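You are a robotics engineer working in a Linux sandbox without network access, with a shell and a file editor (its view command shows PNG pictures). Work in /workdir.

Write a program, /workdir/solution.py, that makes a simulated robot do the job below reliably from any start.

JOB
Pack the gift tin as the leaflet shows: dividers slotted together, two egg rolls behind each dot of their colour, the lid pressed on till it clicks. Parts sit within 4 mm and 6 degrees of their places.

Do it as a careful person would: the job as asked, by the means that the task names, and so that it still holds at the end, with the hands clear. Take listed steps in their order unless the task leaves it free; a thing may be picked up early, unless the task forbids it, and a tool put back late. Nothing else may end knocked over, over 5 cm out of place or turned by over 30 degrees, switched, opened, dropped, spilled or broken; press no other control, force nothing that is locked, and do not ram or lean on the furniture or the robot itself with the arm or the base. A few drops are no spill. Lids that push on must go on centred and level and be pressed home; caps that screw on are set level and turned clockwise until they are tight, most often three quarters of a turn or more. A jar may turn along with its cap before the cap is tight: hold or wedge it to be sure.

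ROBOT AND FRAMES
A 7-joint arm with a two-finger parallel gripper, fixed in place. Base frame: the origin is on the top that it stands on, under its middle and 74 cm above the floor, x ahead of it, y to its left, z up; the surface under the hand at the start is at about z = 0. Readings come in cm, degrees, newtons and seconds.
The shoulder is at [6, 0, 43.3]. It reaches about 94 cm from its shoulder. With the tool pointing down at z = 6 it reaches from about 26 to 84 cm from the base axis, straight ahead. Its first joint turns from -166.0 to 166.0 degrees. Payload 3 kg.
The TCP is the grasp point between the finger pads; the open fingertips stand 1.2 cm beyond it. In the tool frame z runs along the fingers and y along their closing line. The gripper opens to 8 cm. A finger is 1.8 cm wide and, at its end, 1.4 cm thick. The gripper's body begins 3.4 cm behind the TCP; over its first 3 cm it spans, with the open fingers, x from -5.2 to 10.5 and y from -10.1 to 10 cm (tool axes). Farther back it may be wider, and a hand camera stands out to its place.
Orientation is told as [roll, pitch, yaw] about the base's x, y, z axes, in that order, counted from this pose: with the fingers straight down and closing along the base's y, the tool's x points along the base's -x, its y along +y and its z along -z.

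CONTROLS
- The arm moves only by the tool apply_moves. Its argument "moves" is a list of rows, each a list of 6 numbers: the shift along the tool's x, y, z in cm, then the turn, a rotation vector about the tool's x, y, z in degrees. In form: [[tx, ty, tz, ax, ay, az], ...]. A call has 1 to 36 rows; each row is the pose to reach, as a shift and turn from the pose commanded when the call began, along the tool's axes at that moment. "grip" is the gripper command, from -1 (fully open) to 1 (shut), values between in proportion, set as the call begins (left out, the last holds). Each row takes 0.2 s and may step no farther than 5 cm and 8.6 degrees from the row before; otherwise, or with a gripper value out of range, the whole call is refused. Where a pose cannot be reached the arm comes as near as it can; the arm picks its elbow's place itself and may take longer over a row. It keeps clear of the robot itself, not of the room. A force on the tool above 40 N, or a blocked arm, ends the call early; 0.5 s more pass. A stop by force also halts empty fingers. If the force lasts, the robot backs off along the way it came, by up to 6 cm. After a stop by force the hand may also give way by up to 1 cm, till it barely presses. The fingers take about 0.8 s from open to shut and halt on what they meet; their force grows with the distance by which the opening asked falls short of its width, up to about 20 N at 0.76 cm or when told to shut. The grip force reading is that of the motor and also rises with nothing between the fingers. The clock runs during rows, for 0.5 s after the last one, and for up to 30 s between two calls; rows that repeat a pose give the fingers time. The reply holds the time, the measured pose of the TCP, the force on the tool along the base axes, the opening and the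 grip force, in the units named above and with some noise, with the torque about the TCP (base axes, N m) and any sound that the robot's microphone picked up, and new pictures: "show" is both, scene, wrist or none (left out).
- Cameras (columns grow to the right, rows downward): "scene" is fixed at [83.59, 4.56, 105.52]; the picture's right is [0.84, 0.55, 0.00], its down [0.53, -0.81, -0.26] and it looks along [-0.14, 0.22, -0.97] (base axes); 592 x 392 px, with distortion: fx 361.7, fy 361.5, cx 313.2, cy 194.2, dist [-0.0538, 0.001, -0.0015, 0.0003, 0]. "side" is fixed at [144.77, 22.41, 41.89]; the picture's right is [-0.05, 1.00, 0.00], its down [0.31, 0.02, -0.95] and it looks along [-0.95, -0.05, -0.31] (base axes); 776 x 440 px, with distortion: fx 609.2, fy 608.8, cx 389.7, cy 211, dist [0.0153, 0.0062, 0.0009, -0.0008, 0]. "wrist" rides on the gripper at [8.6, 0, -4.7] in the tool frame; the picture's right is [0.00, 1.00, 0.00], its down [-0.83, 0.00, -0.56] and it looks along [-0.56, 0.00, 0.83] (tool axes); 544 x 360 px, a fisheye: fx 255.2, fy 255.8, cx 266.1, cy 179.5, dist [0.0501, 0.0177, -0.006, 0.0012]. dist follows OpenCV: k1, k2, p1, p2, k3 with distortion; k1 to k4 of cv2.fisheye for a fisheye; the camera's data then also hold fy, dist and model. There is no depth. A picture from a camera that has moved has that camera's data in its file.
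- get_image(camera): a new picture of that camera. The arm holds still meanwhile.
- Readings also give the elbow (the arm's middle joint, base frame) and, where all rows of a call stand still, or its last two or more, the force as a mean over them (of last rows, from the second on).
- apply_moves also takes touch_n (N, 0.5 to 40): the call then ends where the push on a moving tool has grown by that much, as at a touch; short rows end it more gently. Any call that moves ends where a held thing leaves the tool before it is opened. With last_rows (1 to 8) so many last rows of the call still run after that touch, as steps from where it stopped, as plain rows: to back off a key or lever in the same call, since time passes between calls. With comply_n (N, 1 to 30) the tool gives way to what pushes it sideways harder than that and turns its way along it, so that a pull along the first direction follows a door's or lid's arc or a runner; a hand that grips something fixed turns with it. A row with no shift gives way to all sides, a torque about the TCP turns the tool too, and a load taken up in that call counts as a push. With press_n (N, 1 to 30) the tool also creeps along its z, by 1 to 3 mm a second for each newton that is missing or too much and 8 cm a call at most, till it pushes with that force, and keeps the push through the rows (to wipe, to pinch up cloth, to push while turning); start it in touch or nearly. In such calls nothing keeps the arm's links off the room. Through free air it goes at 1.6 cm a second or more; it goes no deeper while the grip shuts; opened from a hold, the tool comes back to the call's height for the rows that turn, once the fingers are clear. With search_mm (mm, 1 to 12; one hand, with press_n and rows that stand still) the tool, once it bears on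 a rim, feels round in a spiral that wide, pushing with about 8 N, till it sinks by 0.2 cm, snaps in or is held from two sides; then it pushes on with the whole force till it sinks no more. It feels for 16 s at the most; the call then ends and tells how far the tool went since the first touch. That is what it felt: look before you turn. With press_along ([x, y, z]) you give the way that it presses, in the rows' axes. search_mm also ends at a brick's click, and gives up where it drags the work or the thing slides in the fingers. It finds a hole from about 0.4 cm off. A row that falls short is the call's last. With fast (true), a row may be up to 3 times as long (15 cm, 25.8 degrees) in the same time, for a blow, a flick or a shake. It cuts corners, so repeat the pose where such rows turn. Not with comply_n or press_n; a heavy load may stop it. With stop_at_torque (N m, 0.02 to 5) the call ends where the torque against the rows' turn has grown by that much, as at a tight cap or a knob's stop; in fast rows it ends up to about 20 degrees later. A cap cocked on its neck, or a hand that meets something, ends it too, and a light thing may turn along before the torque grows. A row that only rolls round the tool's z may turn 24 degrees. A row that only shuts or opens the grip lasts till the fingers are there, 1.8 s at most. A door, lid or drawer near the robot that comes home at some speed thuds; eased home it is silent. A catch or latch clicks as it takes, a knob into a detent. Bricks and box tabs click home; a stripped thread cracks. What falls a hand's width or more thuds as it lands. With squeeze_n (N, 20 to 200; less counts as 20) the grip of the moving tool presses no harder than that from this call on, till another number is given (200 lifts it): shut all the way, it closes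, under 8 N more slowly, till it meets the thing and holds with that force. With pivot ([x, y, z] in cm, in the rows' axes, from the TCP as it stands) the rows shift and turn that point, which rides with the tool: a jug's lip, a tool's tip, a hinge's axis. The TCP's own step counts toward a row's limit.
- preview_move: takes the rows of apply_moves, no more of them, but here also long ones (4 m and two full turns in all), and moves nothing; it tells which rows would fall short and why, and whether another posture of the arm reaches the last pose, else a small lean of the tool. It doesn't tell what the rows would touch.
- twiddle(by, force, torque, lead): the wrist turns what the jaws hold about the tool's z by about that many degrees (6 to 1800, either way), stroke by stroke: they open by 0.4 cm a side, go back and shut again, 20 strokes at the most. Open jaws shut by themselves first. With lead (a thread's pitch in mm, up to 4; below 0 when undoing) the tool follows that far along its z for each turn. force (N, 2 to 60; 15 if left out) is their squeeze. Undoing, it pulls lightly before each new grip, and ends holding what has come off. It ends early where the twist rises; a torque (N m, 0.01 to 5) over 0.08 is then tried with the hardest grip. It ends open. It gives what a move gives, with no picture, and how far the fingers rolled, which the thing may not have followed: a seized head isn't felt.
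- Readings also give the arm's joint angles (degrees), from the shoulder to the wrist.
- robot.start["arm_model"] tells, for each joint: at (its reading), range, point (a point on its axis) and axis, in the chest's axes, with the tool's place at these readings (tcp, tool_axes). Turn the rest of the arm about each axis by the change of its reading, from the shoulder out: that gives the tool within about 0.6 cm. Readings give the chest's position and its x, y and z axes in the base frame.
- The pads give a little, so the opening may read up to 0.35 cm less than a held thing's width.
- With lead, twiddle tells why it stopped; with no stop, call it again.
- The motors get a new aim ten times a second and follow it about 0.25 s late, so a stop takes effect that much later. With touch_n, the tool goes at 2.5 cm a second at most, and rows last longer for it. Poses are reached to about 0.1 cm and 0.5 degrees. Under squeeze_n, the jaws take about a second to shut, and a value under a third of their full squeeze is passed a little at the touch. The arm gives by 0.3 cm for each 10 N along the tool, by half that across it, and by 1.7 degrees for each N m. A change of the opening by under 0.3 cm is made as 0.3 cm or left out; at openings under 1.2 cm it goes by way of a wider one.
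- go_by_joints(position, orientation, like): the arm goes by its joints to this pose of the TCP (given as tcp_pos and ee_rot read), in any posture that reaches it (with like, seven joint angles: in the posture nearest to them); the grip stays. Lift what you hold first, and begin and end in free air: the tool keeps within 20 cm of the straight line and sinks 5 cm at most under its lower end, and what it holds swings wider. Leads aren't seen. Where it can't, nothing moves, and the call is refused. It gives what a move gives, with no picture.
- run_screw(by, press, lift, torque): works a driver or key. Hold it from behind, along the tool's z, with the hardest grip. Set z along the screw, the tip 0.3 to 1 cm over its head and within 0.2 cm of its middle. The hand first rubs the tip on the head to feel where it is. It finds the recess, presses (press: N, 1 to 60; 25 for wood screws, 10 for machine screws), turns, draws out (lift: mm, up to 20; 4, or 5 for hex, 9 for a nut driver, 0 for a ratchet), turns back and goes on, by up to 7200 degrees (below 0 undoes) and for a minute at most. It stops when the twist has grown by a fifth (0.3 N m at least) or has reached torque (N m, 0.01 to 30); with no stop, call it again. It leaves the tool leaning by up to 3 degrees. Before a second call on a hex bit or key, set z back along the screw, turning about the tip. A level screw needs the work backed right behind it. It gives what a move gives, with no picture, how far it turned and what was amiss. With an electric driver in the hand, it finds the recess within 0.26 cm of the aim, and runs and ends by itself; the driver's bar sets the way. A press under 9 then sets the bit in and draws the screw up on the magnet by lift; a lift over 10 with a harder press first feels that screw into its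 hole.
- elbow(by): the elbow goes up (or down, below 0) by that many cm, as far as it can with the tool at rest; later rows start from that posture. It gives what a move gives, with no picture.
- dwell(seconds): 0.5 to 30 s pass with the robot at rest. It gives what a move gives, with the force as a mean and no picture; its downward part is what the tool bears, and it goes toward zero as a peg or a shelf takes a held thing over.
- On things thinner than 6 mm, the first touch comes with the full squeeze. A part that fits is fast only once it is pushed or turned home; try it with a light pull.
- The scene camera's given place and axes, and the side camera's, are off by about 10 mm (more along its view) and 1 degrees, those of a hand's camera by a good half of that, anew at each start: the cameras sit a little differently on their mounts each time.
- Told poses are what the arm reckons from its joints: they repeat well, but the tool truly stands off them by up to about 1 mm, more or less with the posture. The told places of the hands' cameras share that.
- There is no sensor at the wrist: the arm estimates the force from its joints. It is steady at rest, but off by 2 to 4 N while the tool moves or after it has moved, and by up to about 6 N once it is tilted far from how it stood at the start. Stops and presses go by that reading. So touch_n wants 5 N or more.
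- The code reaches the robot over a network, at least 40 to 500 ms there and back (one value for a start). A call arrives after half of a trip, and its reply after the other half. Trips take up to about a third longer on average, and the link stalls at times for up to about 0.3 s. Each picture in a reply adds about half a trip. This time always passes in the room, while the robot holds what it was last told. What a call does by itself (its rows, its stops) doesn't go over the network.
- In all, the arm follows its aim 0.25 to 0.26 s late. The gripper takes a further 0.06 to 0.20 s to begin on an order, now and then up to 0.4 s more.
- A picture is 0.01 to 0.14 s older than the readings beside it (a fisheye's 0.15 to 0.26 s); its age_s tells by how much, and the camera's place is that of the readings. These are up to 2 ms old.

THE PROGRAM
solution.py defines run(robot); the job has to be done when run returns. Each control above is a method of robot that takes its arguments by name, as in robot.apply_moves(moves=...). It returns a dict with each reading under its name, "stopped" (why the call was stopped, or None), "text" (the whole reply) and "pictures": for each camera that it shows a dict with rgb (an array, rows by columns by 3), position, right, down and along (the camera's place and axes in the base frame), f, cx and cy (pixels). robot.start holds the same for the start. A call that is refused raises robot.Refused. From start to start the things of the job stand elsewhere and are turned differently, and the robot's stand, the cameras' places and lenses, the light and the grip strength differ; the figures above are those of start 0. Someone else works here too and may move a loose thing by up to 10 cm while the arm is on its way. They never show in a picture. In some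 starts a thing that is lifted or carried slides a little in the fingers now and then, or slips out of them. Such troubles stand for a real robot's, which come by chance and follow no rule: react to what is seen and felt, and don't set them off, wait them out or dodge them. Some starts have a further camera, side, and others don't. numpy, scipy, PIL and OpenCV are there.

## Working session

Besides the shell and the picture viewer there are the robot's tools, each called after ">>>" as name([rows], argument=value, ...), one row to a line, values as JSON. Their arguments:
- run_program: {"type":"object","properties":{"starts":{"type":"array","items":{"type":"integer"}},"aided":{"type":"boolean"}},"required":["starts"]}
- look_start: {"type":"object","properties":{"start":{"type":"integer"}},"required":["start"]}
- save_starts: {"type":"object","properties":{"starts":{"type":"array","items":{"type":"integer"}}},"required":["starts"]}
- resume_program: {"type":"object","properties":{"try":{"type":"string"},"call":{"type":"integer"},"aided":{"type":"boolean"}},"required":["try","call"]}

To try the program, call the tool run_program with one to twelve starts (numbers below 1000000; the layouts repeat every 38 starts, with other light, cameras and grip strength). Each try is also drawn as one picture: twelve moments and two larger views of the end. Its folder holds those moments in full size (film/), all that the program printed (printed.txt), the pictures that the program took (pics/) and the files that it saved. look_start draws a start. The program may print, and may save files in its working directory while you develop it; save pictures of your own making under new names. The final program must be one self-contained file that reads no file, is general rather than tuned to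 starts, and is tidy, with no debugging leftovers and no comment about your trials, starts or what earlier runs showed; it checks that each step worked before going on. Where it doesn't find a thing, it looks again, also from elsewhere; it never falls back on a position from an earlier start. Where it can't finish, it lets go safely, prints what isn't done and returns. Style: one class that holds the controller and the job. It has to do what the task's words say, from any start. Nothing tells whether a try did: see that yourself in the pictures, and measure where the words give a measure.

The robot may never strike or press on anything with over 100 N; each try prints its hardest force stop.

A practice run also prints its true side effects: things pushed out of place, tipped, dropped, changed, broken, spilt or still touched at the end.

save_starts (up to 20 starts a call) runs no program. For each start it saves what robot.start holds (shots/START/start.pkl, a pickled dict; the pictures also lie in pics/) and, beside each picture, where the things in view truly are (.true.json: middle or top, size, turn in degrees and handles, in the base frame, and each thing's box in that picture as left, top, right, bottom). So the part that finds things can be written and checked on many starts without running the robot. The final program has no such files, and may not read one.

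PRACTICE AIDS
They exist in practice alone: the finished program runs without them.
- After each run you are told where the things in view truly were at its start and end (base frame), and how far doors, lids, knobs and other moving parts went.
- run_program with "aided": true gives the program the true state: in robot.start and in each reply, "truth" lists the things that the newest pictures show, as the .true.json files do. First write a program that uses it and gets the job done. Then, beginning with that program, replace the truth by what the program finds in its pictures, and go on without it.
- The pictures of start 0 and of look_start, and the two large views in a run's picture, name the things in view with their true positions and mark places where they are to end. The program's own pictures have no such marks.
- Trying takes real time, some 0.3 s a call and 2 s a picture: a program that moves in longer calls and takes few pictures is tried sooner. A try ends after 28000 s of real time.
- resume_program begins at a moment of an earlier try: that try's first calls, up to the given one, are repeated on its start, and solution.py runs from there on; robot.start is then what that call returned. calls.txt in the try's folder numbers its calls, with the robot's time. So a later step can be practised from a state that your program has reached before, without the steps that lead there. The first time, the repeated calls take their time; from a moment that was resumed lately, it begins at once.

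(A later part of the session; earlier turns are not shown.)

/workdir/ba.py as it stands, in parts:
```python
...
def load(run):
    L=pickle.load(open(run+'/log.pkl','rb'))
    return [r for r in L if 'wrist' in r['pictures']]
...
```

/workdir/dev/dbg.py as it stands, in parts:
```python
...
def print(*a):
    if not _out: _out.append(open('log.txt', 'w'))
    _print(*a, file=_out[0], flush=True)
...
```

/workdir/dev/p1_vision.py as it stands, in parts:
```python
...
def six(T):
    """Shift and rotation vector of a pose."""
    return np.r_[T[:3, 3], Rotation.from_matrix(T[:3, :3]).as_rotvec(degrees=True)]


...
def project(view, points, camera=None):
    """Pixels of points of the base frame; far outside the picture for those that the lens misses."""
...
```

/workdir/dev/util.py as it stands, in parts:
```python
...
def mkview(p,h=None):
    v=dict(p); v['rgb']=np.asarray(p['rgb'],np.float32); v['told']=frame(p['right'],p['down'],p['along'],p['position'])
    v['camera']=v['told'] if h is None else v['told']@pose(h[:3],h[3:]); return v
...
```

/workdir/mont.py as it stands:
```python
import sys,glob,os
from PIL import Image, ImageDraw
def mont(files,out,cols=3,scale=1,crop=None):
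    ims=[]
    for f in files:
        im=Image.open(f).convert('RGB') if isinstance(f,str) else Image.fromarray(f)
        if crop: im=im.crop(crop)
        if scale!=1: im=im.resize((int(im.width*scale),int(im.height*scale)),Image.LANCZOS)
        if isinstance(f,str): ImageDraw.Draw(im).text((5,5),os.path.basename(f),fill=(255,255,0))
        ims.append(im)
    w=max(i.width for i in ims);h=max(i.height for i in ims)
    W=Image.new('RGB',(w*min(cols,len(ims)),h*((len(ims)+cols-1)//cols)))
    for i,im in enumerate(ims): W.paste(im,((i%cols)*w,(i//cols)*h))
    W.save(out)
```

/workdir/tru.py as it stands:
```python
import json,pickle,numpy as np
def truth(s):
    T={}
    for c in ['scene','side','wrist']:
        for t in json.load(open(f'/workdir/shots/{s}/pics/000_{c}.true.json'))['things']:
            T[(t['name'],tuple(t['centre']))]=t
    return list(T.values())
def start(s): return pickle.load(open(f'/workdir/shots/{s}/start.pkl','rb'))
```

```bash
cd /workdir; for s in 29 16; do echo == $s; grep -A8 "DRAW OUT" runs/023_start$s/log.txt | cut -c1-200; awk '/TAKE roll/{f=1} f' runs/023_start$s/log.txt | cut -c1-200 | head -40;  tail -3 runs/023_start$s/log.txt | cut -c1-200; done; grep -A12 "DRAW OUT" runs/023_start21/log.txt | cut -c1-200
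```

```text
== 29
[#118 t225] DRAW OUT [18.91 -4.54]
[#123 t233] track rack  True [0.72] [-0.07  0.05 -0.04  0.    0.    0.02]
[#132 t253] track rack anew True [0.93] [ 0.03 -0.01 -0.   -0.35  0.15  0.07]
[#132 t253] DRAWN [  1.22   3.61  -0.07   0.     0.   -21.82] [24.69 -2.34]
[#132 t253] TAKE short None [25.76 -6.4   1.2 ]
[#136 t262] track rack  True [0.99] [-0.04 -0.01 -0.    0.    0.   -0.18]
[#143 t275] taken hand w 0.17 25.7 tilt 48 [0.03 0.   7.08] [-15.   6.   9. 160. -18.  62.  -5.]
[#147 t280] track tin  True [0.65] [ 0.11  0.06 -0.05 -0.03  0.    0.05]
[#147 t280] in_hand [0.41] [0.   0.05 0.   0.14 0.   0.06] | before true-belief [-0.08  0.02 -0.04] dyaw -0.1 tilt 0(0.4) | after true-belief [-0.08 -0.02 -0.04] dyaw -0.1 tilt 0(0.5)
[#200 t374] TAKE roll plain [ 68.12 -42.26   0.83]
[#204 t380] track block  True [0.79] [-0.02  0.01 -0.04  0.    0.   -0.08]
  #209 apply t389 [0 0 0 0 0 0] p[ 68.01 -42.34   7.83] F[0.3 0.9 1.6] w1.86/1.2 stopped in row 1: the held thing left the tool; the commanded pose is now the measured one  
[#211 t393] taken hand w 1.86 1.3 tilt -0 [-0.02  0.    7.02] [-30.  54.  -6.  72.   6.  54.  60.]
[#215 t401] track tin  True [0.55] [-0.1   0.01  0.02 -0.03  0.05 -0.47]
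[#215 t401] lower true-belief [-0.09 -0.08 -0.05] dyaw 0.0 tilt 1(0.5)
[#226 t419] shows tin True [] c0.90 m0.07 [-0.4 -0.3] true-belief [-0.16 -0.19 -0.11] dyaw 0.0 tilt 0(0.6)
[#226 t419] TAKE roll plain [ 61.19 -43.74   0.79]
[#230 t425] track block  True [0.76] [ 0.03  0.06  0.06  0.    0.   -0.04]
  #237 apply t437 [0 0 0 0 0 0] p[ 61.01 -43.69   7.79] F[ 0.7 -0.2 -0.2] w1.86/0.0 stopped in row 1: the held thing left the tool; the commanded pose is now the measured one  
[#242 t443] taken None w 3.45 0.0 tilt 0 [-0.01  0.    6.96] [-37.  45.  -2.  89.   1.  46. -16.]
[#242 t443] RECOVER roll
[#244 t446] track block  True [0.8] [ 0.   -0.01  0.02  0.    0.    0.12]
[#244 t446] shows block True [] c0.70 m0.09 [0.  0.2] true-belief [ 0.03  0.18 -0.03] dyaw 0.0 tilt 0(0.0)
[#244 t446] TAKE roll plain [ 61.13 -43.77   0.88]
[#247 t450] track block  True [0.79] [ 0.    0.01 -0.02  0.    0.    0.01]
[#257 t465] taken None w 3.45 0.2 tilt 0 [0.02 0.   6.99] [-37.  45.  -2.  89.   2.  46. -32.]
[#257 t465] RECOVER roll
[#259 t468] track block  True [0.79] [0.01 0.01 0.01 0.   0.   0.01]
[#259 t468] shows block True [] c0.69 m0.03 [0.2 0.2] true-belief [ 0.02  0.16 -0.02] dyaw 0.0 tilt 0(0.0)
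[#259 t468] TAKE roll plain [ 61.11 -43.79   0.87]
[#262 t471] track block  True [0.77] [ 0.02 -0.01 -0.01  0.    0.    0.  ]
[#272 t487] taken None w 3.45 0.2 tilt 0 [0.03 0.   6.97] [-37.  45.  -2.  89.   2.  46. -32.]
[#272 t487] RECOVER roll
[#274 t490] track block  True [0.8] [-0.03 -0.02  0.01  0.    0.   -0.03]
[#274 t490] shows block True [] c0.63 m0.03 [0.2 0.1] true-belief [ 0.1   0.11 -0.03] dyaw 0.0 tilt 0(0.0)
[#274 t490] TAKE roll plain [ 61.14 -43.77   0.88]
[#277 t494] track block  True [0.78] [ 0.04  0.02 -0.02  0.    0.   -0.02]
[#287 t510] taken None w 3.45 0.0 tilt -0 [0.02 0.   7.  ] [-37.  45.  -2.  89.   2.  46. -32.]
[#287 t510] RECOVER roll
[#289 t512] track block  True [0.82] [-0.02 -0.02  0.01  0.    0.    0.01]
[#289 t512] shows block True [] c0.66 m0.03 [0.1 0.1] true-belief [ 0.08  0.11 -0.02] dyaw 0.0 tilt 0(0.0)
[#289 t512] TAKE roll plain [ 61.13 -43.76   0.87]
[#292 t516] track block  True [0.78] [0.01 0.01 0.01 0.   0.   0.01]
[#304 t534] taken None w 3.45 0.1 tilt -0 [0.   0.   7.02] [-37.  45.  -2.  89.   2.  46. -32.]
[#304 t534] RECOVER roll
[#306 t536] track block  True [0.79] [-0.   -0.03  0.    0.    0.    0.01]
[#306 t536] shows block True [] c0.64 m0.04 [0.1 0.1] true-belief [ 0.08  0.13 -0.03] dyaw 0.0 tilt 0(0.0)
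[#306 t536] TAKE roll plain [ 61.14 -43.75   0.88]
[#309 t540] track block  True [0.77] [-0.01  0.05  0.    0.    0.   -0.02]
[#356 t609] shows block True [] c0.63 m0.05 [0.1 0.1] true-belief [ 0.09  0.12 -0.04] dyaw 0.0 tilt 0(0.0)
Not done, as a roll could not be seated. Still to be packed: strawberry roll, green tea roll, black sesame roll, cocoa roll, cocoa roll, black sesame roll, strawberry roll, plain roll, green tea roll,
[#357 t611] END
== 16
[#175 t289] TAKE roll plain [33.21  8.05  0.84]
  #177 posture differs [ 73.  -1. -55. 163. -12.  40.  -8.] [ 63.  -1. -44. 162. -12.  40.  -8.]
[#179 t295] track block  True [0.72] [-0.04  0.    0.03  0.    0.    0.03]
  #185 apply t304 [0 0 0 0 0 0] p[33.26  8.    7.83] F[-1.2 -0.3 -1.3] w1.85/1.4 stopped in row 1: the held thing left the tool; the commanded pose is now the measured one  
[#187 t308] taken hand w 1.85 1.1 tilt 22 [-0.02  0.    6.94] [ 62.  -0. -43. 162. -11.  40.  -9.]
[#191 t314] track tin  True [0.67] [-0.02 -0.07 -0.07  0.01  0.02 -0.26]
[#191 t314] lower true-belief [-0.02 -0.1  -0.13] dyaw 0.0 tilt 0(0.4)
[#200 t327] shows tin True [] c0.61 m0.13 [-0.1  0. ] true-belief [-0.08 -0.04  0.1 ] dyaw 0.0 tilt 0(0.4)
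[#200 t327] TAKE roll plain [29.95 14.32  0.88]
[#204 t333] track block  True [0.79] [ 0.02  0.02 -0.02  0.    0.   -0.14]
  #209 apply t340 [0 0 0 0 0 0] p[30.02 14.32  8.87] F[-0.5 -0.4 -1.7] w1.37/13.0 stopped in row 1: the held thing left the tool; the commanded pose is now the measured one  
[#211 t343] taken None w 3.37 0.1 tilt 22 [-0.03  0.    8.01] [ 32.  -3.  -3. 163.   4.  42.   4.]
[#211 t343] RECOVER roll
[#213 t346] track block  True [0.78] [ 0.02 -0.02  0.    0.    0.    0.06]
[#213 t346] shows block True [] c0.84 m0.10 [0. 0.] true-belief [ 0.    0.07 -0.  ] dyaw 0.0 tilt 0(0.0)
[#213 t346] TAKE roll plain [29.97 14.37  0.85]
[#216 t350] track block  True [0.74] [-0.02  0.02 -0.    0.    0.   -0.03]
[#226 t363] taken None w 3.37 0.1 tilt 22 [0.01 0.   7.99] [ 45.  -3. -13. 163.  -5.  42.  -2.]
[#226 t363] RECOVER roll
[#228 t365] track block  True [0.78] [ 0.   -0.02  0.    0.    0.    0.05]
[#228 t365] shows block True [] c0.78 m0.09 [0. 0.] true-belief [ 0.02  0.07 -0.01] dyaw 0.0 tilt 0(0.0)
[#228 t365] TAKE roll plain [29.96 14.35  0.86]
[#231 t369] track block  True [0.76] [ 0.02  0.01 -0.    0.    0.    0.01]
[#241 t382] taken None w 3.37 0.2 tilt 22 [0.04 0.   8.03] [ 44.  -3. -13. 163.  -4.  42.  -2.]
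[#241 t382] RECOVER roll
[#243 t385] track block  True [0.77] [ 0.01 -0.   -0.01  0.    0.    0.03]
[#243 t385] shows block True [] c0.79 m0.04 [0. 0.] true-belief [-0.01  0.06  0.01] dyaw 0.0 tilt 0(0.0)
[#243 t385] TAKE roll plain [29.96 14.38  0.84]
[#246 t388] track block  True [0.76] [-0.01  0.02 -0.    0.    0.   -0.07]
[#256 t402] taken None w 3.37 0.0 tilt 22 [0.03 0.   8.02] [ 44.  -3. -13. 163.  -4.  42.  -2.]
[#256 t402] RECOVER roll
  #257 posture differs [ 59.  -4. -18. 163. -31.  42. -23.] [ 48.  -4.  -6. 164. -30.  41. -24.]
[#258 t404] track block  True [0.75] [ 0.04 -0.01 -0.    0.    0.    0.04]
[#258 t404] shows block True [] c0.78 m0.08 [0. 0.] true-belief [-0.03  0.05  0.01] dyaw 0.0 tilt 0(0.0)
[#258 t404] TAKE roll plain [29.96 14.41  0.84]
[#261 t408] track block  True [0.75] [-0.04 -0.01  0.    0.    0.   -0.01]
[#272 t422] taken None w 3.37 0.1 tilt 22 [0.03 0.   8.07] [ 44.  -3. -13. 163.  -4.  42.  -2.]
[#272 t422] RECOVER roll
[#274 t425] track block  True [0.78] [ 0.02 -0.02 -0.01  0.    0.    0.03]
[#274 t425] shows block True [] c0.78 m0.09 [0. 0.] true-belief [-0.02  0.08  0.02] dyaw 0.0 tilt 0(0.0)
[#319 t482] shows block True [] c0.77 m0.13 [0. 0.] true-belief [0.   0.06 0.01] dyaw 0.0 tilt 0(0.0)
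Not done, as a roll could not be seated. Still to be packed: strawberry roll, green tea roll, black sesame roll, cocoa roll, cocoa roll, black sesame roll, strawberry roll, plain roll, green tea roll,
[#320 t484] END
[#129 t239] DRAW OUT [22.2   6.92]
[#134 t249] track rack  True [0.78] [-0.05  0.08 -0.02  0.    0.    0.13]
  #139 apply t258 [-5.05 -2.23 -1.94 -7.59  0.1  20.8 ] p[29.75 15.75  2.84] F[ 1.9  0.5 -0.4] w1.88/26.8 stopped in row 10: the force on the tool changed by as much as was asked; the commanded po  
[#143 t265] track rack anew True [0.6] [-0.02  0.02  0.03  0.14 -0.49  0.01]
[#143 t265] DRAWN [  0.79  -0.76  -0.03   0.     0.   -11.29] [23.03  7.52]
[#143 t265] TAKE short None [27.22  7.32  1.21]
[#147 t271] track rack  True [0.97] [-0.03 -0.03 -0.01  0.    0.   -0.24]
[#154 t282] taken hand w 0.15 27.3 tilt 55 [0.   0.   7.12] [ 32.   8.  11. 161. -40.  65.  -8.]
[#158 t288] track tin  True [0.72] [ 0.02  0.07 -0.02 -0.04 -0.05 -0.13]
[#158 t288] in_hand [0.72] [-0.  -0.   0.  -0.   0.  -0.1] | before true-belief [ 0.19  0.05 -0.21] dyaw 0.1 tilt 1(0.1) | after true-belief [ 0.19  0.05 -0.21] dyaw 0.2 tilt 1(0.1)
[#170 t307] track tin  True [0.76] [-0.   -0.07  0.03 -0.07  0.02  0.31]
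[#173 t315] press True z 10.45 true-belief [ 0.13  0.11 -0.02] dyaw -0.0 tilt 0(0.3)
[#173 t315] TAKE short None [23.    7.52  1.19]
```

```bash
cd /workdir/dev; cat > r12.py <<'E'
from util import *
run,a,b=sys.argv[1],int(sys.argv[2]),int(sys.argv[3])
for r in pickle.load(open('/workdir/runs/'+run+'/trace.pkl','rb')):
    if a<=r['n']<=b:
        k=r['args']; g=k.get('grip')
        tr=[t for t in r.get('truth',[]) if 'egg roll' in t['name'] and 'block' not in t['name']]
        t=min(tr,key=lambda t:norm(np.array(t['centre'])[:2]-r['tcp_pos'][:2])) if tr else None
        print(r['n'],r['name'][:5],'ask %.2f'%(4*(1-g)) if g is not None else '        ','t%.1f'%r['clock'],np.array(r['tcp_pos']),np.array(r['force']),'w%.2f/%.1f'%(r['grip_width'],r['gripper_force']),(r['stopped'] or '')[:40],r.get('heard',''),(np.array(t['centre']),t['yaw'],t['tilt']) if t else '')
E
python r12.py 023_start29 205 211; echo; python r12.py 023_start29 231 242;  python r12.py 023_start29 250 257; echo; python r12.py 023_start16 205 211; python r12.py 023_start16 219 226; cat ../runs/023_start29/printed.txt | head
```

```text
205 apply          t382.2 [ 68.   -42.19  11.49] [-0.2  0.2  0.1] w3.39/0.1   (array([ 68. , -42.4,   5.1]), -128.0, 0)
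206 apply          t384.9 [ 68.03 -42.25   7.83] [0.2 0.9 1.5] w3.39/0.0   (array([ 68. , -42.4,   5.1]), -128.0, 0)
207 apply          t386.1 [ 68.03 -42.24   7.83] [0.3 1.  1.4] w3.39/0.0   (array([ 68. , -42.4,   5.1]), -128.0, 0)
208 apply ask 2.08 t387.4 [ 68.01 -42.34   7.83] [0.2 0.9 1.5] w2.09/0.1   (array([ 68. , -42.4,   5.1]), -128.0, 0)
209 apply ask 1.88 t388.8 [ 68.01 -42.34   7.83] [0.3 0.9 1.6] w1.86/1.2 stopped in row 1: the held thing left th  (array([ 68. , -42.4,   5.1]), -128.0, 0)
210 apply          t391.2 [ 68.   -42.31  11.35] [-1.5 -0.2  0. ] w1.86/1.3   (array([ 68. , -42.4,   8.6]), -128.0, 0)
211 apply          t393.3 [ 68.02 -42.4   18.49] [-0.1 -0.4  0. ] w1.86/1.3   (array([ 68. , -42.4,  15.7]), -128.0, 0)

231 apply          t427.7 [ 61.04 -43.72  11.6 ] [-1.1  0.5  1.3] w3.45/0.0   (array([ 61. , -43.9,   5.1]), -81.0, 0)
232 apply          t430.3 [ 60.99 -43.82   7.8 ] [-0.1  0.4  0.1] w3.45/0.0   (array([ 61. , -43.9,   5.1]), -81.0, 0)
233 apply          t431.6 [ 61.   -43.68   7.93] [-0.2  0.8 -0.4] w3.45/0.0   (array([ 61. , -43.9,   5.1]), -81.0, 0)
234 apply          t432.8 [ 61.07 -43.79   7.82] [0.  0.7 0.4] w3.45/0.0   (array([ 61. , -43.9,   5.1]), -81.0, 0)
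235 apply          t434.1 [ 60.99 -43.78   7.81] [0.3 0.5 0.2] w3.45/0.0   (array([ 61. , -43.9,   5.1]), -81.0, 0)
236 apply ask 2.08 t435.4 [ 60.99 -43.77   7.8 ] [0.7 0.4 0.1] w2.06/0.0   (array([ 61. , -43.9,   5.1]), -81.0, 0)
237 apply ask 1.85 t436.7 [ 61.01 -43.69   7.79] [ 0.7 -0.2 -0.2] w1.86/0.0 stopped in row 1: the held thing left th  (array([ 61. , -43.9,   5.1]), -80.0, 0)
238 apply          t437.8 [ 61.01 -43.69   7.78] [ 0.7 -0.3  0. ] w1.86/0.2   (array([ 61. , -43.9,   5.1]), -80.0, 1)
239 apply          t438.8 [ 61.01 -43.69   7.78] [ 0.7 -0.3 -0.1] w1.86/0.1   (array([ 61. , -43.9,   5.1]), -80.0, 1)
240 apply          t439.9 [ 61.01 -43.69   7.78] [ 0.8 -0.3 -0.1] w1.86/0.1   (array([ 61. , -43.9,   5.1]), -80.0, 1)
241 apply ask 3.40 t441.1 [ 61.01 -43.68   7.78] [ 0.7 -0.4 -0.1] w3.45/0.0   (array([ 61. , -43.9,   5.1]), -80.0, 0)
242 apply          t443.0 [ 61.02 -43.69  18.5 ] [-0.6  0.3  1.1] w3.45/0.0   (array([ 61. , -43.9,   5.1]), -80.0, 0)
250 apply          t455.8 [ 61.02 -43.77   7.85] [0.5 0.  1.3] w3.45/0.0   (array([ 61. , -43.9,   5.1]), -80.0, 0)
251 apply ask 2.08 t457.1 [ 61.02 -43.77   7.84] [0.1 0.1 1.4] w2.06/0.0   (array([ 61. , -43.9,   5.1]), -80.0, 0)
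252 apply ask 1.85 t458.7 [ 61.02 -43.77   7.84] [0.  0.1 1.4] w1.74/0.2   (array([ 61. , -43.9,   5.1]), -80.0, 0)
253 apply          t459.8 [ 61.02 -43.77   7.84] [0.1 0.1 1.5] w1.74/0.1   (array([ 61. , -43.9,   5.1]), -80.0, 0)
254 apply          t460.8 [ 61.02 -43.77   7.84] [0.  0.1 1.5] w1.74/0.2   (array([ 61. , -43.9,   5.1]), -80.0, 0)
255 apply          t461.9 [ 61.02 -43.77   7.84] [0.  0.  1.5] w1.74/0.0   (array([ 61. , -43.9,   5.1]), -80.0, 0)
256 apply ask 3.40 t463.4 [ 61.02 -43.77   7.83] [0.1 0.2 1.5] w3.45/0.0   (array([ 61. , -43.9,   5.1]), -80.0, 0)
257 apply          t465.2 [ 60.99 -43.69  18.59] [-0.1  0.3  1.3] w3.45/0.2   (array([ 61. , -43.9,   5.1]), -80.0, 0)

205 apply          t334.7 [30.1  14.31 11.54] [-1.2 -0.1 -1.1] w3.37/0.1   (array([29.9, 14.3,  5.1]), -155.0, 0)
206 apply          t336.8 [30.02 14.32  8.85] [-0.3 -0.3 -1.8] w3.37/0.0   (array([29.9, 14.3,  5.1]), -155.0, 0)
207 apply          t337.9 [30.02 14.32  8.86] [-0.4 -0.4 -1.9] w3.37/0.0   (array([29.9, 14.3,  5.1]), -155.0, 0)
208 apply ask 2.08 t338.9 [30.02 14.32  8.86] [-0.2 -0.5 -1.8] w2.07/0.0   (array([29.9, 14.3,  5.1]), -155.0, 0)
209 apply ask 1.86 t340.1 [30.02 14.32  8.87] [-0.5 -0.4 -1.7] w1.37/13.0 stopped in row 1: the held thing left th  (array([29.9, 14.3,  5.1]), -155.0, 1)
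210 apply ask 3.40 t341.2 [30.02 14.32  8.86] [-0.2 -0.2 -1.8] w3.37/0.0   (array([29.9, 14.4,  5.1]), -155.0, 0)
211 apply          t342.9 [30.02 14.27 19.57] [ 1.6  1.1 -1.8] w3.37/0.1   (array([29.9, 14.4,  5.1]), -155.0, 0)
219 apply          t354.7 [30.01 14.37  8.84] [ 1.4 -0.5 -1.8] w3.37/0.1   (array([29.9, 14.4,  5.1]), -155.0, 0)
220 apply ask 2.08 t355.8 [30.01 14.37  8.83] [ 1.3 -0.2 -1.8] w2.04/0.0   (array([29.9, 14.4,  5.1]), -155.0, 0)
221 apply ask 1.83 t357.1 [30.01 14.37  8.83] [ 1.3 -0.3 -1.7] w1.74/0.0   (array([29.9, 14.3,  5.1]), -155.0, 0)
222 apply          t358.0 [30.01 14.37  8.83] [ 1.4 -0.4 -1.7] w1.74/0.1   (array([29.9, 14.3,  5.1]), -155.0, 0)
223 apply          t358.9 [30.01 14.37  8.83] [ 1.2 -0.4 -1.9] w1.74/0.0   (array([29.9, 14.3,  5.1]), -155.0, 0)
224 apply          t359.8 [30.01 14.37  8.83] [ 1.2 -0.2 -1.9] w1.74/0.0   (array([29.9, 14.3,  5.1]), -155.0, 0)
225 apply ask 3.40 t361.0 [30.01 14.37  8.82] [ 1.4 -0.4 -1.9] w3.37/0.2   (array([29.9, 14.4,  5.1]), -155.0, 0)
226 apply          t362.7 [30.04 14.33 19.54] [ 1.2 -0.3 -2.5] w3.37/0.1   (array([29.9, 14.4,  5.1]), -155.0, 0)
```

```bash
cd /workdir/dev; cat > r13.py <<'E'
from util import *
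tiles=[]
for run,ns,xy in (('023_start29',(230,244,259,356),(61,-43.85)),('023_start16',(204,213,228,319),(29.9,14.35))):
    L={r['n']:r for r in pickle.load(open('/workdir/runs/'+run+'/log.pkl','rb'))}
    for n in ns:
        r=L[n]; v=mkview(r['pic'],six(r['lens'])); u=project(v,np.array([*xy,7.0]))
        im=cv2.getRectSubPix(v['rgb'],(110,110),tuple(map(float,u)))
        tiles.append(cv2.resize(np.clip(im*1.2,0,255).astype(np.uint8),None,fx=2.8,fy=2.8,interpolation=cv2.INTER_CUBIC))
cv2.imwrite('/workdir/v/h.png',np.vstack([np.hstack(tiles[:4]),np.hstack(tiles[4:])])[...,::-1])
for run in ('023_start29','023_start16','023_start3','023_start21'):
    T=pickle.load(open('/workdir/runs/'+run+'/trace.pkl','rb'))
    print(run,' '.join('%.2f>%.2f/%.1f%s'%(a['grip_width'],b['grip_width'],b['gripper_force'],'!'*bool(b['stopped'])) for a,b in zip(T,T[1:]) if b['args'].get('grip') is not None and 1.5<4*(1-b['args']['grip'])<2.0 and a['grip_width']>1.9 and a['grip_width']<2.3))
E
python r13.py; grep -n "237\|209" ../runs/023_start29/calls.txt | head -5; python - <<'E'
import pickle
for run,n in (('023_start29',237),('023_start16',209)):
  for r in pickle.load(open('/workdir/runs/'+run+'/trace.pkl','rb')):
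    if r['n']==n: print(r['text'][:600])
E
```

```text
023_start29 2.09>1.86/1.2! 2.06>1.86/0.0! 2.06>1.74/0.2 2.06>1.74/0.0 2.06>1.74/0.0 2.06>1.74/0.2 2.06>1.74/0.1 2.06>1.74/0.1 2.06>1.74/0.0
023_start16 2.11>1.85/1.4! 2.07>1.37/13.0! 2.04>1.74/0.0 2.04>1.74/0.0 2.04>1.74/0.0 2.04>1.74/0.2 2.04>1.78/0.5 2.07>1.78/0.1 2.07>1.78/0.0
023_start3 2.11>1.84/1.1 2.04>1.77/2.3 2.07>1.84/1.7 2.11>1.84/0.8 2.04>1.80/1.7 2.07>1.84/1.5 2.11>1.84/1.2 2.04>1.80/2.3 2.07>1.84/1.1 2.11>1.84/1.7
023_start21 2.11>1.84/0.5 2.03>1.81/2.2! 2.11>1.84/0.9 2.05>1.81/1.3! 2.11>1.84/1.4 2.05>1.81/1.4! 2.11>1.84/1.7 2.05>1.81/1.4 2.11>1.86/1.0! 2.05>1.81/1.9
108:108 209.9 s apply_moves
122:122 237.9 s apply_moves
209:209 396.9 s go_by_joints
237:237 439.9 s apply_moves
clock: 436.7
tcp_pos: [61.01, -43.69, 7.79]
ee_rot: [-0.3, 0.1, -23.0]
force: [0.7, -0.2, -0.2]
mean force: [0.6, 0.28, 0.2]
torque: [-0.01, 0.13, 0.05]
grip_width: 1.86
gripper_force: 0.0
joint angles: [-37.2, 57.4, -1.4, 84.0, 1.4, 38.6, -16.0]
elbow: [30.6, -19.01, 53.38]
joints allow a turn about the tool's z of: [160.0, -220.0]
chest position: [0.0, -0.01, 43.28]
chest axes: [[1.0, 0.0, 0.0], [0.0, 1.0, 0.0], [0.0, 0.0, 1.0]]
stopped in row 1: the held thing left the tool; the commanded pose is now the measured one
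clock: 340.1
tcp_pos: [30.02, 14.32, 8.87]
ee_rot: [0.2, 22.0, 22.7]
force: [-0.5, -0.4, -1.7]
mean force: [-0.36, -0.41, -1.66]
torque: [0.16, 0.09, 0.25]
grip_width: 1.37
gripper_force: 13.0
joint angles: [31.9, 21.3, -0.7, 158.4, 9.5, 22.2, -1.0]
elbow: [22.29, 9.99, 69.71]
joints allow a turn about the tool's z of: [160.0, -260.0]
chest position: [-0.0, -0.0, 43.31]
chest axes: [[1.0, 0.0, 0.0], [0.0, 1.0, 0.0], [0.0, 0.0, 1.0]]
stopped in row 1: the held thing left the tool; the commanded pose is now the measured one
```

View /workdir/v/h.png

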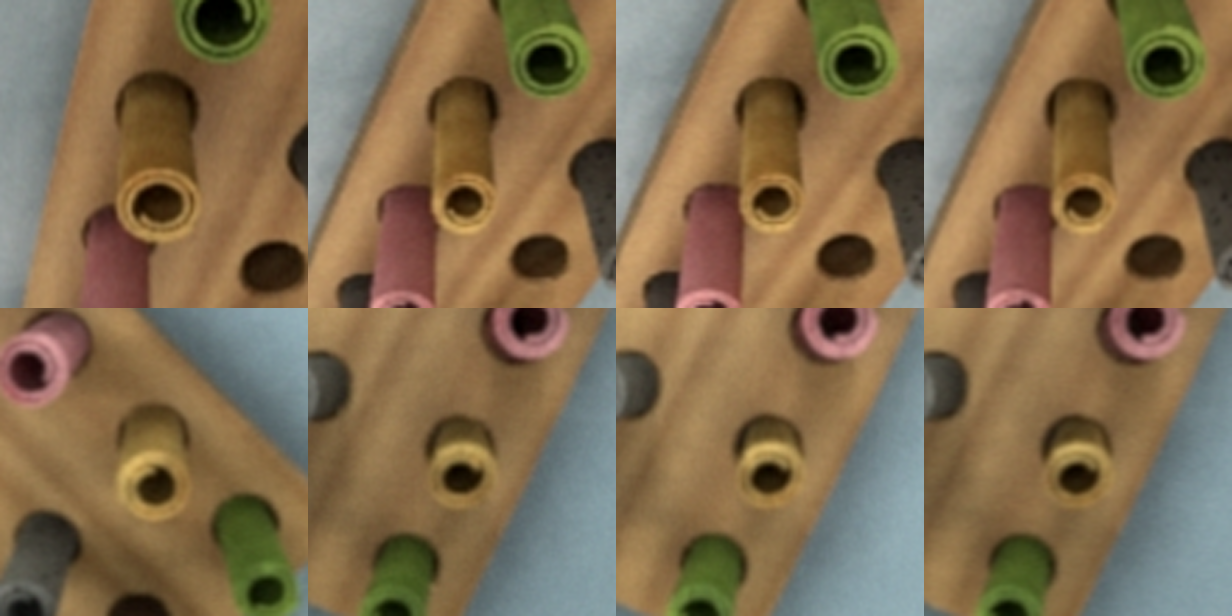

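```bash
cd /workdir; cat dev/x1.py; cat dev/x2.py; for r in 012_start25 013_start25 014_start25 015_start25 020_start25 021_start25; do echo == $r; wc -l runs/$r/log.txt; grep -v "^\[#" runs/$r/log.txt | cut -c1-170 | tail -7; done
```

```text
VERB = False; LIMIT = 300
class Dev2(Dev):
    def grip(s, w, n=1, **k):
        t = s.state['clock']
        s.state = s.robot.apply_moves(moves=[[0] * 6] * n, grip=1 - w / 4, **k); s.opening = w; s.dt = s.state['clock'] - t
        return '%.2f/%.1f' % (s.state['grip_width'], s.state['gripper_force'])
    def work(s):
        rng = np.random.default_rng(1)
        views = s.calibrate(); s.read_dots(views); s.track_leaflet(views); s.inspect('rack'); s.inspect('block')
        rolls = s.parts_on('block')
        for i, part in enumerate(rolls):
            a = b = 2.14 if i < 6 else 2.08
            costs, grasps = zip(*s.grasps('roll')); src = s.where(part); s.grip(0); s.grip(3.4)
            for k, q in itertools.islice(s.ways([src @ G for G in grasps], [10] * len(grasps), costs, 3.4), 4):
                if s.travel(q): break
            s.track('block', s.look()); goal = s.where(part) @ grasps[k]
            out = []; s.move(raised(goal, 3.0))
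            for rep in range(10):
                s.move(goal @ pose((0, rng.uniform(-0.12, 0.12), 0)))
                u = s.grip(a)[:4]; out.append(u + '>' + s.grip(s.state['grip_width'] - 0.205) + '!' * (s.dt > 1.55)); s.grip(3.4)
            print('   on', i, a, b, ' '.join(out))
            s.move(raised(s.hand(), 10))
Dev = Dev2
VERB = False; LIMIT = 300
class Dev2(Dev):
    def raw(s, goal, tag):
        start = s.joints(); T = links(goal)[2][0]
        turn = Rotation.from_matrix((T @ pose(turn=(0, 180, 0)))[:3, :3]).as_euler("xyz", degrees=True)
        try:
            s.state = s.robot.go_by_joints(position=T[:3, 3].tolist(), orientation=turn.tolist(), like=goal.tolist()); r = s.joints(); txt = s.state['stopped']
        except s.robot.Refused as e: r = None; txt = str(e)
        s.rec.append((tag, start, goal, r, txt)); return r is not None
    def work(s):
        rng = np.random.default_rng(1); s.rec = []
        s.survey(); s.jaws(1.8); balls = np.vstack([HAND_BALLS, finger_balls(1.8)]); ob = s.obstacles()
        n = 0
        t0 = time.time()
        for _ in range(4000):
            if len(s.rec) > 500 or time.time() - t0 > 150: break
            r, az = rng.choice([rng.uniform(20, 30), rng.uniform(25, 60)]), rng.uniform(-60, 90)
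            T = downward(carry(flat(0, 0, az), (r, 0, rng.uniform(17, 26))), rng.uniform(0, 360), rng.choice([-10, 0, 0, 12, 30]))
            Q = postures(T)
            if not len(Q): continue
            q = Q[np.argmin(strain(Q) + rng.uniform(0, 1.5, len(Q)))]
            path = between(s.joints(), q); tools = links(path)[2]
            if np.minimum(hand_gaps(tools, balls, ob), arm_gaps(path, ob))[4:].min(initial=9) < 1.5: continue
            start = s.joints()
            if not s.raw(q, 'whole'):
                for f in np.linspace(0, 1, 7)[1:]:
                    if not s.raw(start + (q - start) * f, 'step'): break
        pickle.dump(s.rec, open('rec.pkl', 'wb'))
Dev = Dev2
== 012_start25
41 runs/012_start25/log.txt
   on 5.46 6.19>5.87/24.9 6.08>5.87/24.6 6.05>5.87/24.0 6.16>5.87/24.6 5.98>5.87/23.9 6.16>5.87/24.5 6.37>5.87/24.4 5.87/24.7
   on 5.42 5.98>5.87/27.6 6.16>5.87/26.9 6.05>5.87/24.9 5.98>5.87/27.6 6.26>5.87/27.6 5.90>5.87/30.1 5.98>5.87/24.6 5.87/24.7
   on 5.38 6.26>5.87/30.4 5.98>5.87/30.5 6.26>5.87/30.6 6.05>5.87/30.8 6.16>5.87/30.2 6.16>5.87/30.6 5.98>5.87/30.1 5.87/30.5
   on 5.34 6.16>5.87/30.3 5.87>5.87/31.3 5.98>5.87/30.7 5.98>5.87/30.6 5.98>5.87/30.8 5.87>5.87/30.4 5.90>5.87/29.7 5.87/30.1
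   on 5.30 5.98>5.87/30.1 5.98>5.87/30.7 6.16>5.87/30.8 6.05>5.87/30.5 6.16>5.87/30.9 6.05>5.87/30.7 6.05>5.87/30.9 5.87/30.5
   on 5.26 5.87>5.87/30.9 6.05>5.87/30.8 5.87>5.87/30.6 5.87>5.87/31.2 6.16>5.87/30.6 5.98>5.87/30.5 6.05>5.87/29.5 5.87/30.4
   on 5.22 5.98>5.87/30.4 5.98>5.87/30.6 5.87>5.87/30.5 5.87>5.87/30.9 5.98>5.87/30.2 5.98>5.87/30.1 5.87>5.87/30.3 5.87/30.9
== 013_start25
35 runs/013_start25/log.txt
   on 3 (2.04, 2.4, 1.949, 2.4, 1.849) 2.02/0.0,1.94/0.9,1.73/2.7 2.02/0.0,1.94/1.2,1.76/2.5 2.02/0.1,1.94/1.3,1.76/3.4 2.02/0.1,1.94/0.7,1.76/3.0 2.09/0.0,2.02/0.6,1.80/
   on 4 (2.04, 3.4, 1.949) 2.02/0.0,1.94/1.2 2.09/0.1,1.98/0.1 2.05/0.0,1.98/1.1 2.09/0.1,1.98/0.6 2.02/0.1,1.94/0.8 2.05/0.1,1.98/0.8 2.09/0.1,1.98/0.3 2.02/0.0,1.94/0.2
   on 5 (1.949,) 1.94/0.5 2.02/0.0 1.94/0.5 1.94/0.7 1.94/1.1 1.94/0.5 1.98/0.1 1.94/0.8
   on 6 (2.2, 2.6, 2.04, 2.4, 1.949) 2.02/0.1,1.94/0.9 2.09/0.2,1.98/0.0 2.02/0.0,1.94/0.5 2.05/0.1,1.94/0.2 2.09/0.0,1.98/0.1 2.02/0.1,1.94/0.4 2.05/0.0,1.94/0.5 2.05/0.
   on 7 (2.3, 1.949) 1.94/0.3 1.98/0.2 2.02/0.1 1.94/1.0 1.94/0.0 1.98/0.1 1.94/0.5 1.98/0.0
   on 8 (2.04, 2.4, 1.949, 2.4, 1.849) 2.02/0.0,2.02/0.0,1.84/1.4 2.02/0.2,1.94/0.6,1.84/0.0 2.09/0.0,1.98/0.0,1.87/0.0 2.02/0.1,1.94/0.0,1.84/0.0 2.05/0.0,1.94/0.0,1.84/
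   on 9 (2.04, 3.4, 1.949) 2.02/0.1,1.94/0.8 2.09/0.3,1.98/0.1 2.09/0.0,1.98/0.0 2.09/0.1,1.98/0.5 2.05/0.1,1.94/0.1 2.05/0.0,1.94/0.8 2.02/0.1,1.94/1.1 2.02/0.2,1.94/0.8
== 014_start25
51 runs/014_start25/log.txt
  #309 apply t403 [ 0.    0.   -0.11  0.    0.    0.  ] p[75.98 14.25  8.94] F[ 0.4  0.7 -0.5] w1.30/13.3 stopped in row 1: the held thing left the tool; the commanded po
   on 7 6 1.8 1.3:1.84/2.0 1.0:1.84/2.4 1.1:1.84/1.8 | 1.3:1.73/2.2 1.1:1.73/2.8 1.1:1.73/2.7 | 1.4:1.30/13.3* 1.0:1.76/0.0 1.1:1.76/0.0 | 1.3:1.84/0.1 1.1:1.84/0.0 1.1:1
  #335 apply t433 [ 0.    0.   -0.11  0.    0.    0.  ] p[71.44 14.98  8.94] F[ 0.3  0.1 -0.1] w1.80/1.5 stopped in row 1: the held thing left the tool; the commanded pos
   on 8 5 1.8 1.4:1.80/1.5* 1.1:1.80/1.5 1.1:1.80/1.8 | 0.8:1.80/4.0 1.1:1.76/2.2 1.0:1.76/2.3 | 1.3:1.76/2.3 1.1:1.76/2.4 1.1:1.76/2.5 | 1.3:1.73/3.1 1.1:1.73/3.5 1.1:1.
  #371 apply t476 [0.   0.   0.11 0.   0.   0.  ] p[66.93 15.75  8.92] F[0.9 0.5 2.2] w1.76/2.4 stopped in row 1: the held thing left the tool; the commanded pose is now 
  #375 apply t480 [ 0.    0.   -0.11  0.    0.    0.  ] p[66.96 15.76  9.04] F[ 1.2  0.  -1.6] w1.73/2.6 stopped in row 1: the held thing left the tool; the commanded pos
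   on 9 3.4 1.8 1.3:1.73/2.6 1.0:1.73/2.6 1.1:1.73/2.0 | 1.3:1.76/2.4* 1.1:1.73/2.7 1.0:1.73/2.6 | 1.3:1.73/2.6* 1.1:1.73/2.8 1.1:1.73/2.1 | 1.3:1.30/14.0 1.1:1.84/0.1 1.
== 015_start25
37 runs/015_start25/log.txt
   on 3 1.91:2.02/0.2,1.94/0.6,1.0s 1.94:2.05/0.1,1.94/0.1,1.0s 1.84:1.98/0.9,1.84/0.0,1.7s 1.87:1.94/0.0,1.87/0.0,1.0s 1.91:2.02/0.0,1.91/0.2,1.0s
   on 4 1.87:1.98/0.4,1.73/2.5,1.2s 1.87:2.02/0.2,1.76/2.7,1.0s 1.91:2.02/0.1,1.94/0.1,1.7s 1.84:1.94/0.1,1.84/0.0,1.0s 1.84:1.94/0.1,1.84/0.1,1.0s
   on 5 1.84:1.98/0.2,1.73/2.5,1.2s 1.91:2.02/0.0,1.94/0.2,0.9s 1.87:1.98/0.7,1.84/0.1,1.7s 1.84:1.94/0.1,1.84/0.0,0.9s 1.91:2.02/0.1,1.91/0.0,1.0s
   on 6 1.91:2.02/0.1,1.94/2.4,0.9s 1.87:1.98/0.3,1.91/1.4,1.0s 1.87:1.94/0.6,1.91/1.0,1.0s 1.87:1.98/0.0,1.94/1.9,0.9s 1.87:1.98/0.0,1.87/0.1,1.7s
   on 7 1.87:1.98/0.2,1.91/1.9,1.0s 1.91:2.02/0.0,1.94/0.0,0.9s 1.84:1.94/0.3,1.73/2.8,0.8s 1.84:1.94/0.1,1.73/3.2,1.2s 1.84:1.94/0.2,1.73/4.0,1.0s
   on 8 1.87:1.94/0.1,1.91/1.7,1.2s 1.87:1.98/0.0,1.94/0.1,1.9s 1.91:2.02/0.0,1.91/0.2,1.0s 1.87:1.98/0.0,1.87/0.1,1.0s 1.94:2.05/0.1,1.94/0.0,1.0s
   on 9 1.87:1.98/0.4,1.76/2.9,0.9s 1.87:1.98/0.1,1.73/2.6,1.2s 1.91:2.02/0.1,1.94/1.1,1.2s 1.91:2.02/0.1,1.94/0.0,1.7s 1.87:1.98/0.0,1.87/0.1,1.0s
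== 020_start25
41 runs/020_start25/log.txt
   on 3 2.2 1.96 2.20/0.0>1.94/0.9(1.3) 2.23/0.0>1.94/0.6(1.3) 2.16/0.1>1.87/0.6(0.8) 2.20/0.1>1.91/0.6(1.3) 2.20/0.0>1.94/1.3(1.3) 2.23/0.2>1.94/0.7(1.3)
   on 4 2.1 1.97 2.09/0.1>2.09/0.1(0.8) 2.09/0.0>2.09/0.1(0.8) 2.09/0.0>2.09/0.0(0.8) 2.09/0.0>2.09/0.0(0.8) 2.09/0.1>2.09/0.1(0.8) 2.09/0.1>2.09/0.1(0.8)
   on 5 2.1 1.94 2.09/0.0>2.09/0.1(0.8) 2.09/0.1>2.09/0.1(0.8) 2.09/0.0>2.09/0.0(0.7) 2.09/0.0>2.09/0.1(0.8) 2.09/0.0>2.09/0.0(0.8) 2.09/0.0>2.09/0.0(0.8)
   on 6 2.2 2.0 2.20/0.1>1.94/1.3(1.3) 2.23/0.1>1.94/0.9(0.8) 2.16/0.0>2.16/0.0(0.8) 2.16/0.1>2.16/0.1(0.8) 2.16/0.0>2.16/0.2(0.8) 2.16/0.1>2.16/0.0(0.8)
   on 7 2.1 1.92 2.09/0.1>1.84/1.6(1.3) 2.16/0.1>1.91/1.9(1.3) 2.12/0.0>1.87/1.5(1.3) 2.05/0.2>2.05/0.1(0.8) 2.05/0.0>2.05/0.0(0.8) 2.05/0.0>2.05/0.1(0.8)
   on 8 2.2 1.96 2.20/0.0>1.94/1.5(1.3) 2.23/0.1>1.94/0.2(1.3) 2.16/0.0>1.91/1.6(1.2) 2.20/0.2>1.94/1.4(1.3) 2.23/0.1>1.94/0.3(1.3) 2.23/0.0>1.94/0.4(1.3)
   on 9 2.1 1.97 2.09/0.2>2.09/0.0(0.8) 2.09/0.0>2.09/0.1(0.8) 2.09/0.1>2.09/0.0(0.8) 2.09/0.1>2.09/0.0(0.8) 2.09/0.0>2.09/0.0(0.8) 2.09/0.0>2.09/0.0(0.7)
== 021_start25
27 runs/021_start25/log.txt
   on 1 2.14 2.14 2.09>1.84/1.4 2.12>1.87/1.0 2.16>1.91/1.1 2.09>1.84/1.0 2.12>1.87/0.7 2.16>1.87/1.1 2.09>1.84/0.9 2.12>1.87/0.9 2.16>1.87/1.1 2.09>1.84/1.2
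   on 2 2.14 2.14 2.09>1.91/3.4 2.09>1.87/2.6 2.20>1.94/0.9 2.12>1.87/2.5 2.09>1.91/3.4 2.09>1.91/3.0 2.09>1.91/2.6 2.09>1.87/2.0 2.16>1.94/2.0 2.12>1.91/2.5
   on 3 2.14 2.14 2.09>1.84/1.3 2.12>1.87/1.0 2.16>1.91/0.7 2.09>1.84/1.5 2.12>1.87/1.1 2.20>1.91/1.3 2.09>1.84/0.9 2.12>1.87/0.7 2.16>1.91/0.4 2.09>1.84/0.8
   on 4 2.14 2.14 2.09>1.84/1.4 2.12>1.87/1.1 2.16>1.91/1.3 2.09>1.84/1.7 2.12>1.87/0.8 2.16>1.91/1.0 2.09>1.84/1.0 2.12>1.87/1.1 2.16>1.91/1.1 2.09>1.84/1.1
   on 5 2.14 2.14 2.09>1.84/1.4 2.12>1.87/1.1 2.16>1.91/1.2 2.09>1.84/1.7 2.12>1.87/0.6 2.16>1.91/0.6 2.09>1.84/1.2 2.12>1.87/1.0 2.16>1.87/0.7 2.09>1.84/1.0
  #317 apply t394 [0 0 0 0 0 0] p[80.49 13.4   8.91] F[ 2.7 -0.8 -0.1] w1.80/1.2 stopped in row 1: the held thing left the tool; the commanded pose is now the measured on
   on 6 2.08 2.08 2.09>1.84/2.1 2.05>1.80/1.7 2.09>1.84/1.9 2.05>1.80/1.2 2.12>1.84/1.6 2.05>1.84/2.3 2.12>1.87/2.0 2.05>1.84/3.2 2.05>1.84/2.5 2.05>1.84/3.0
```

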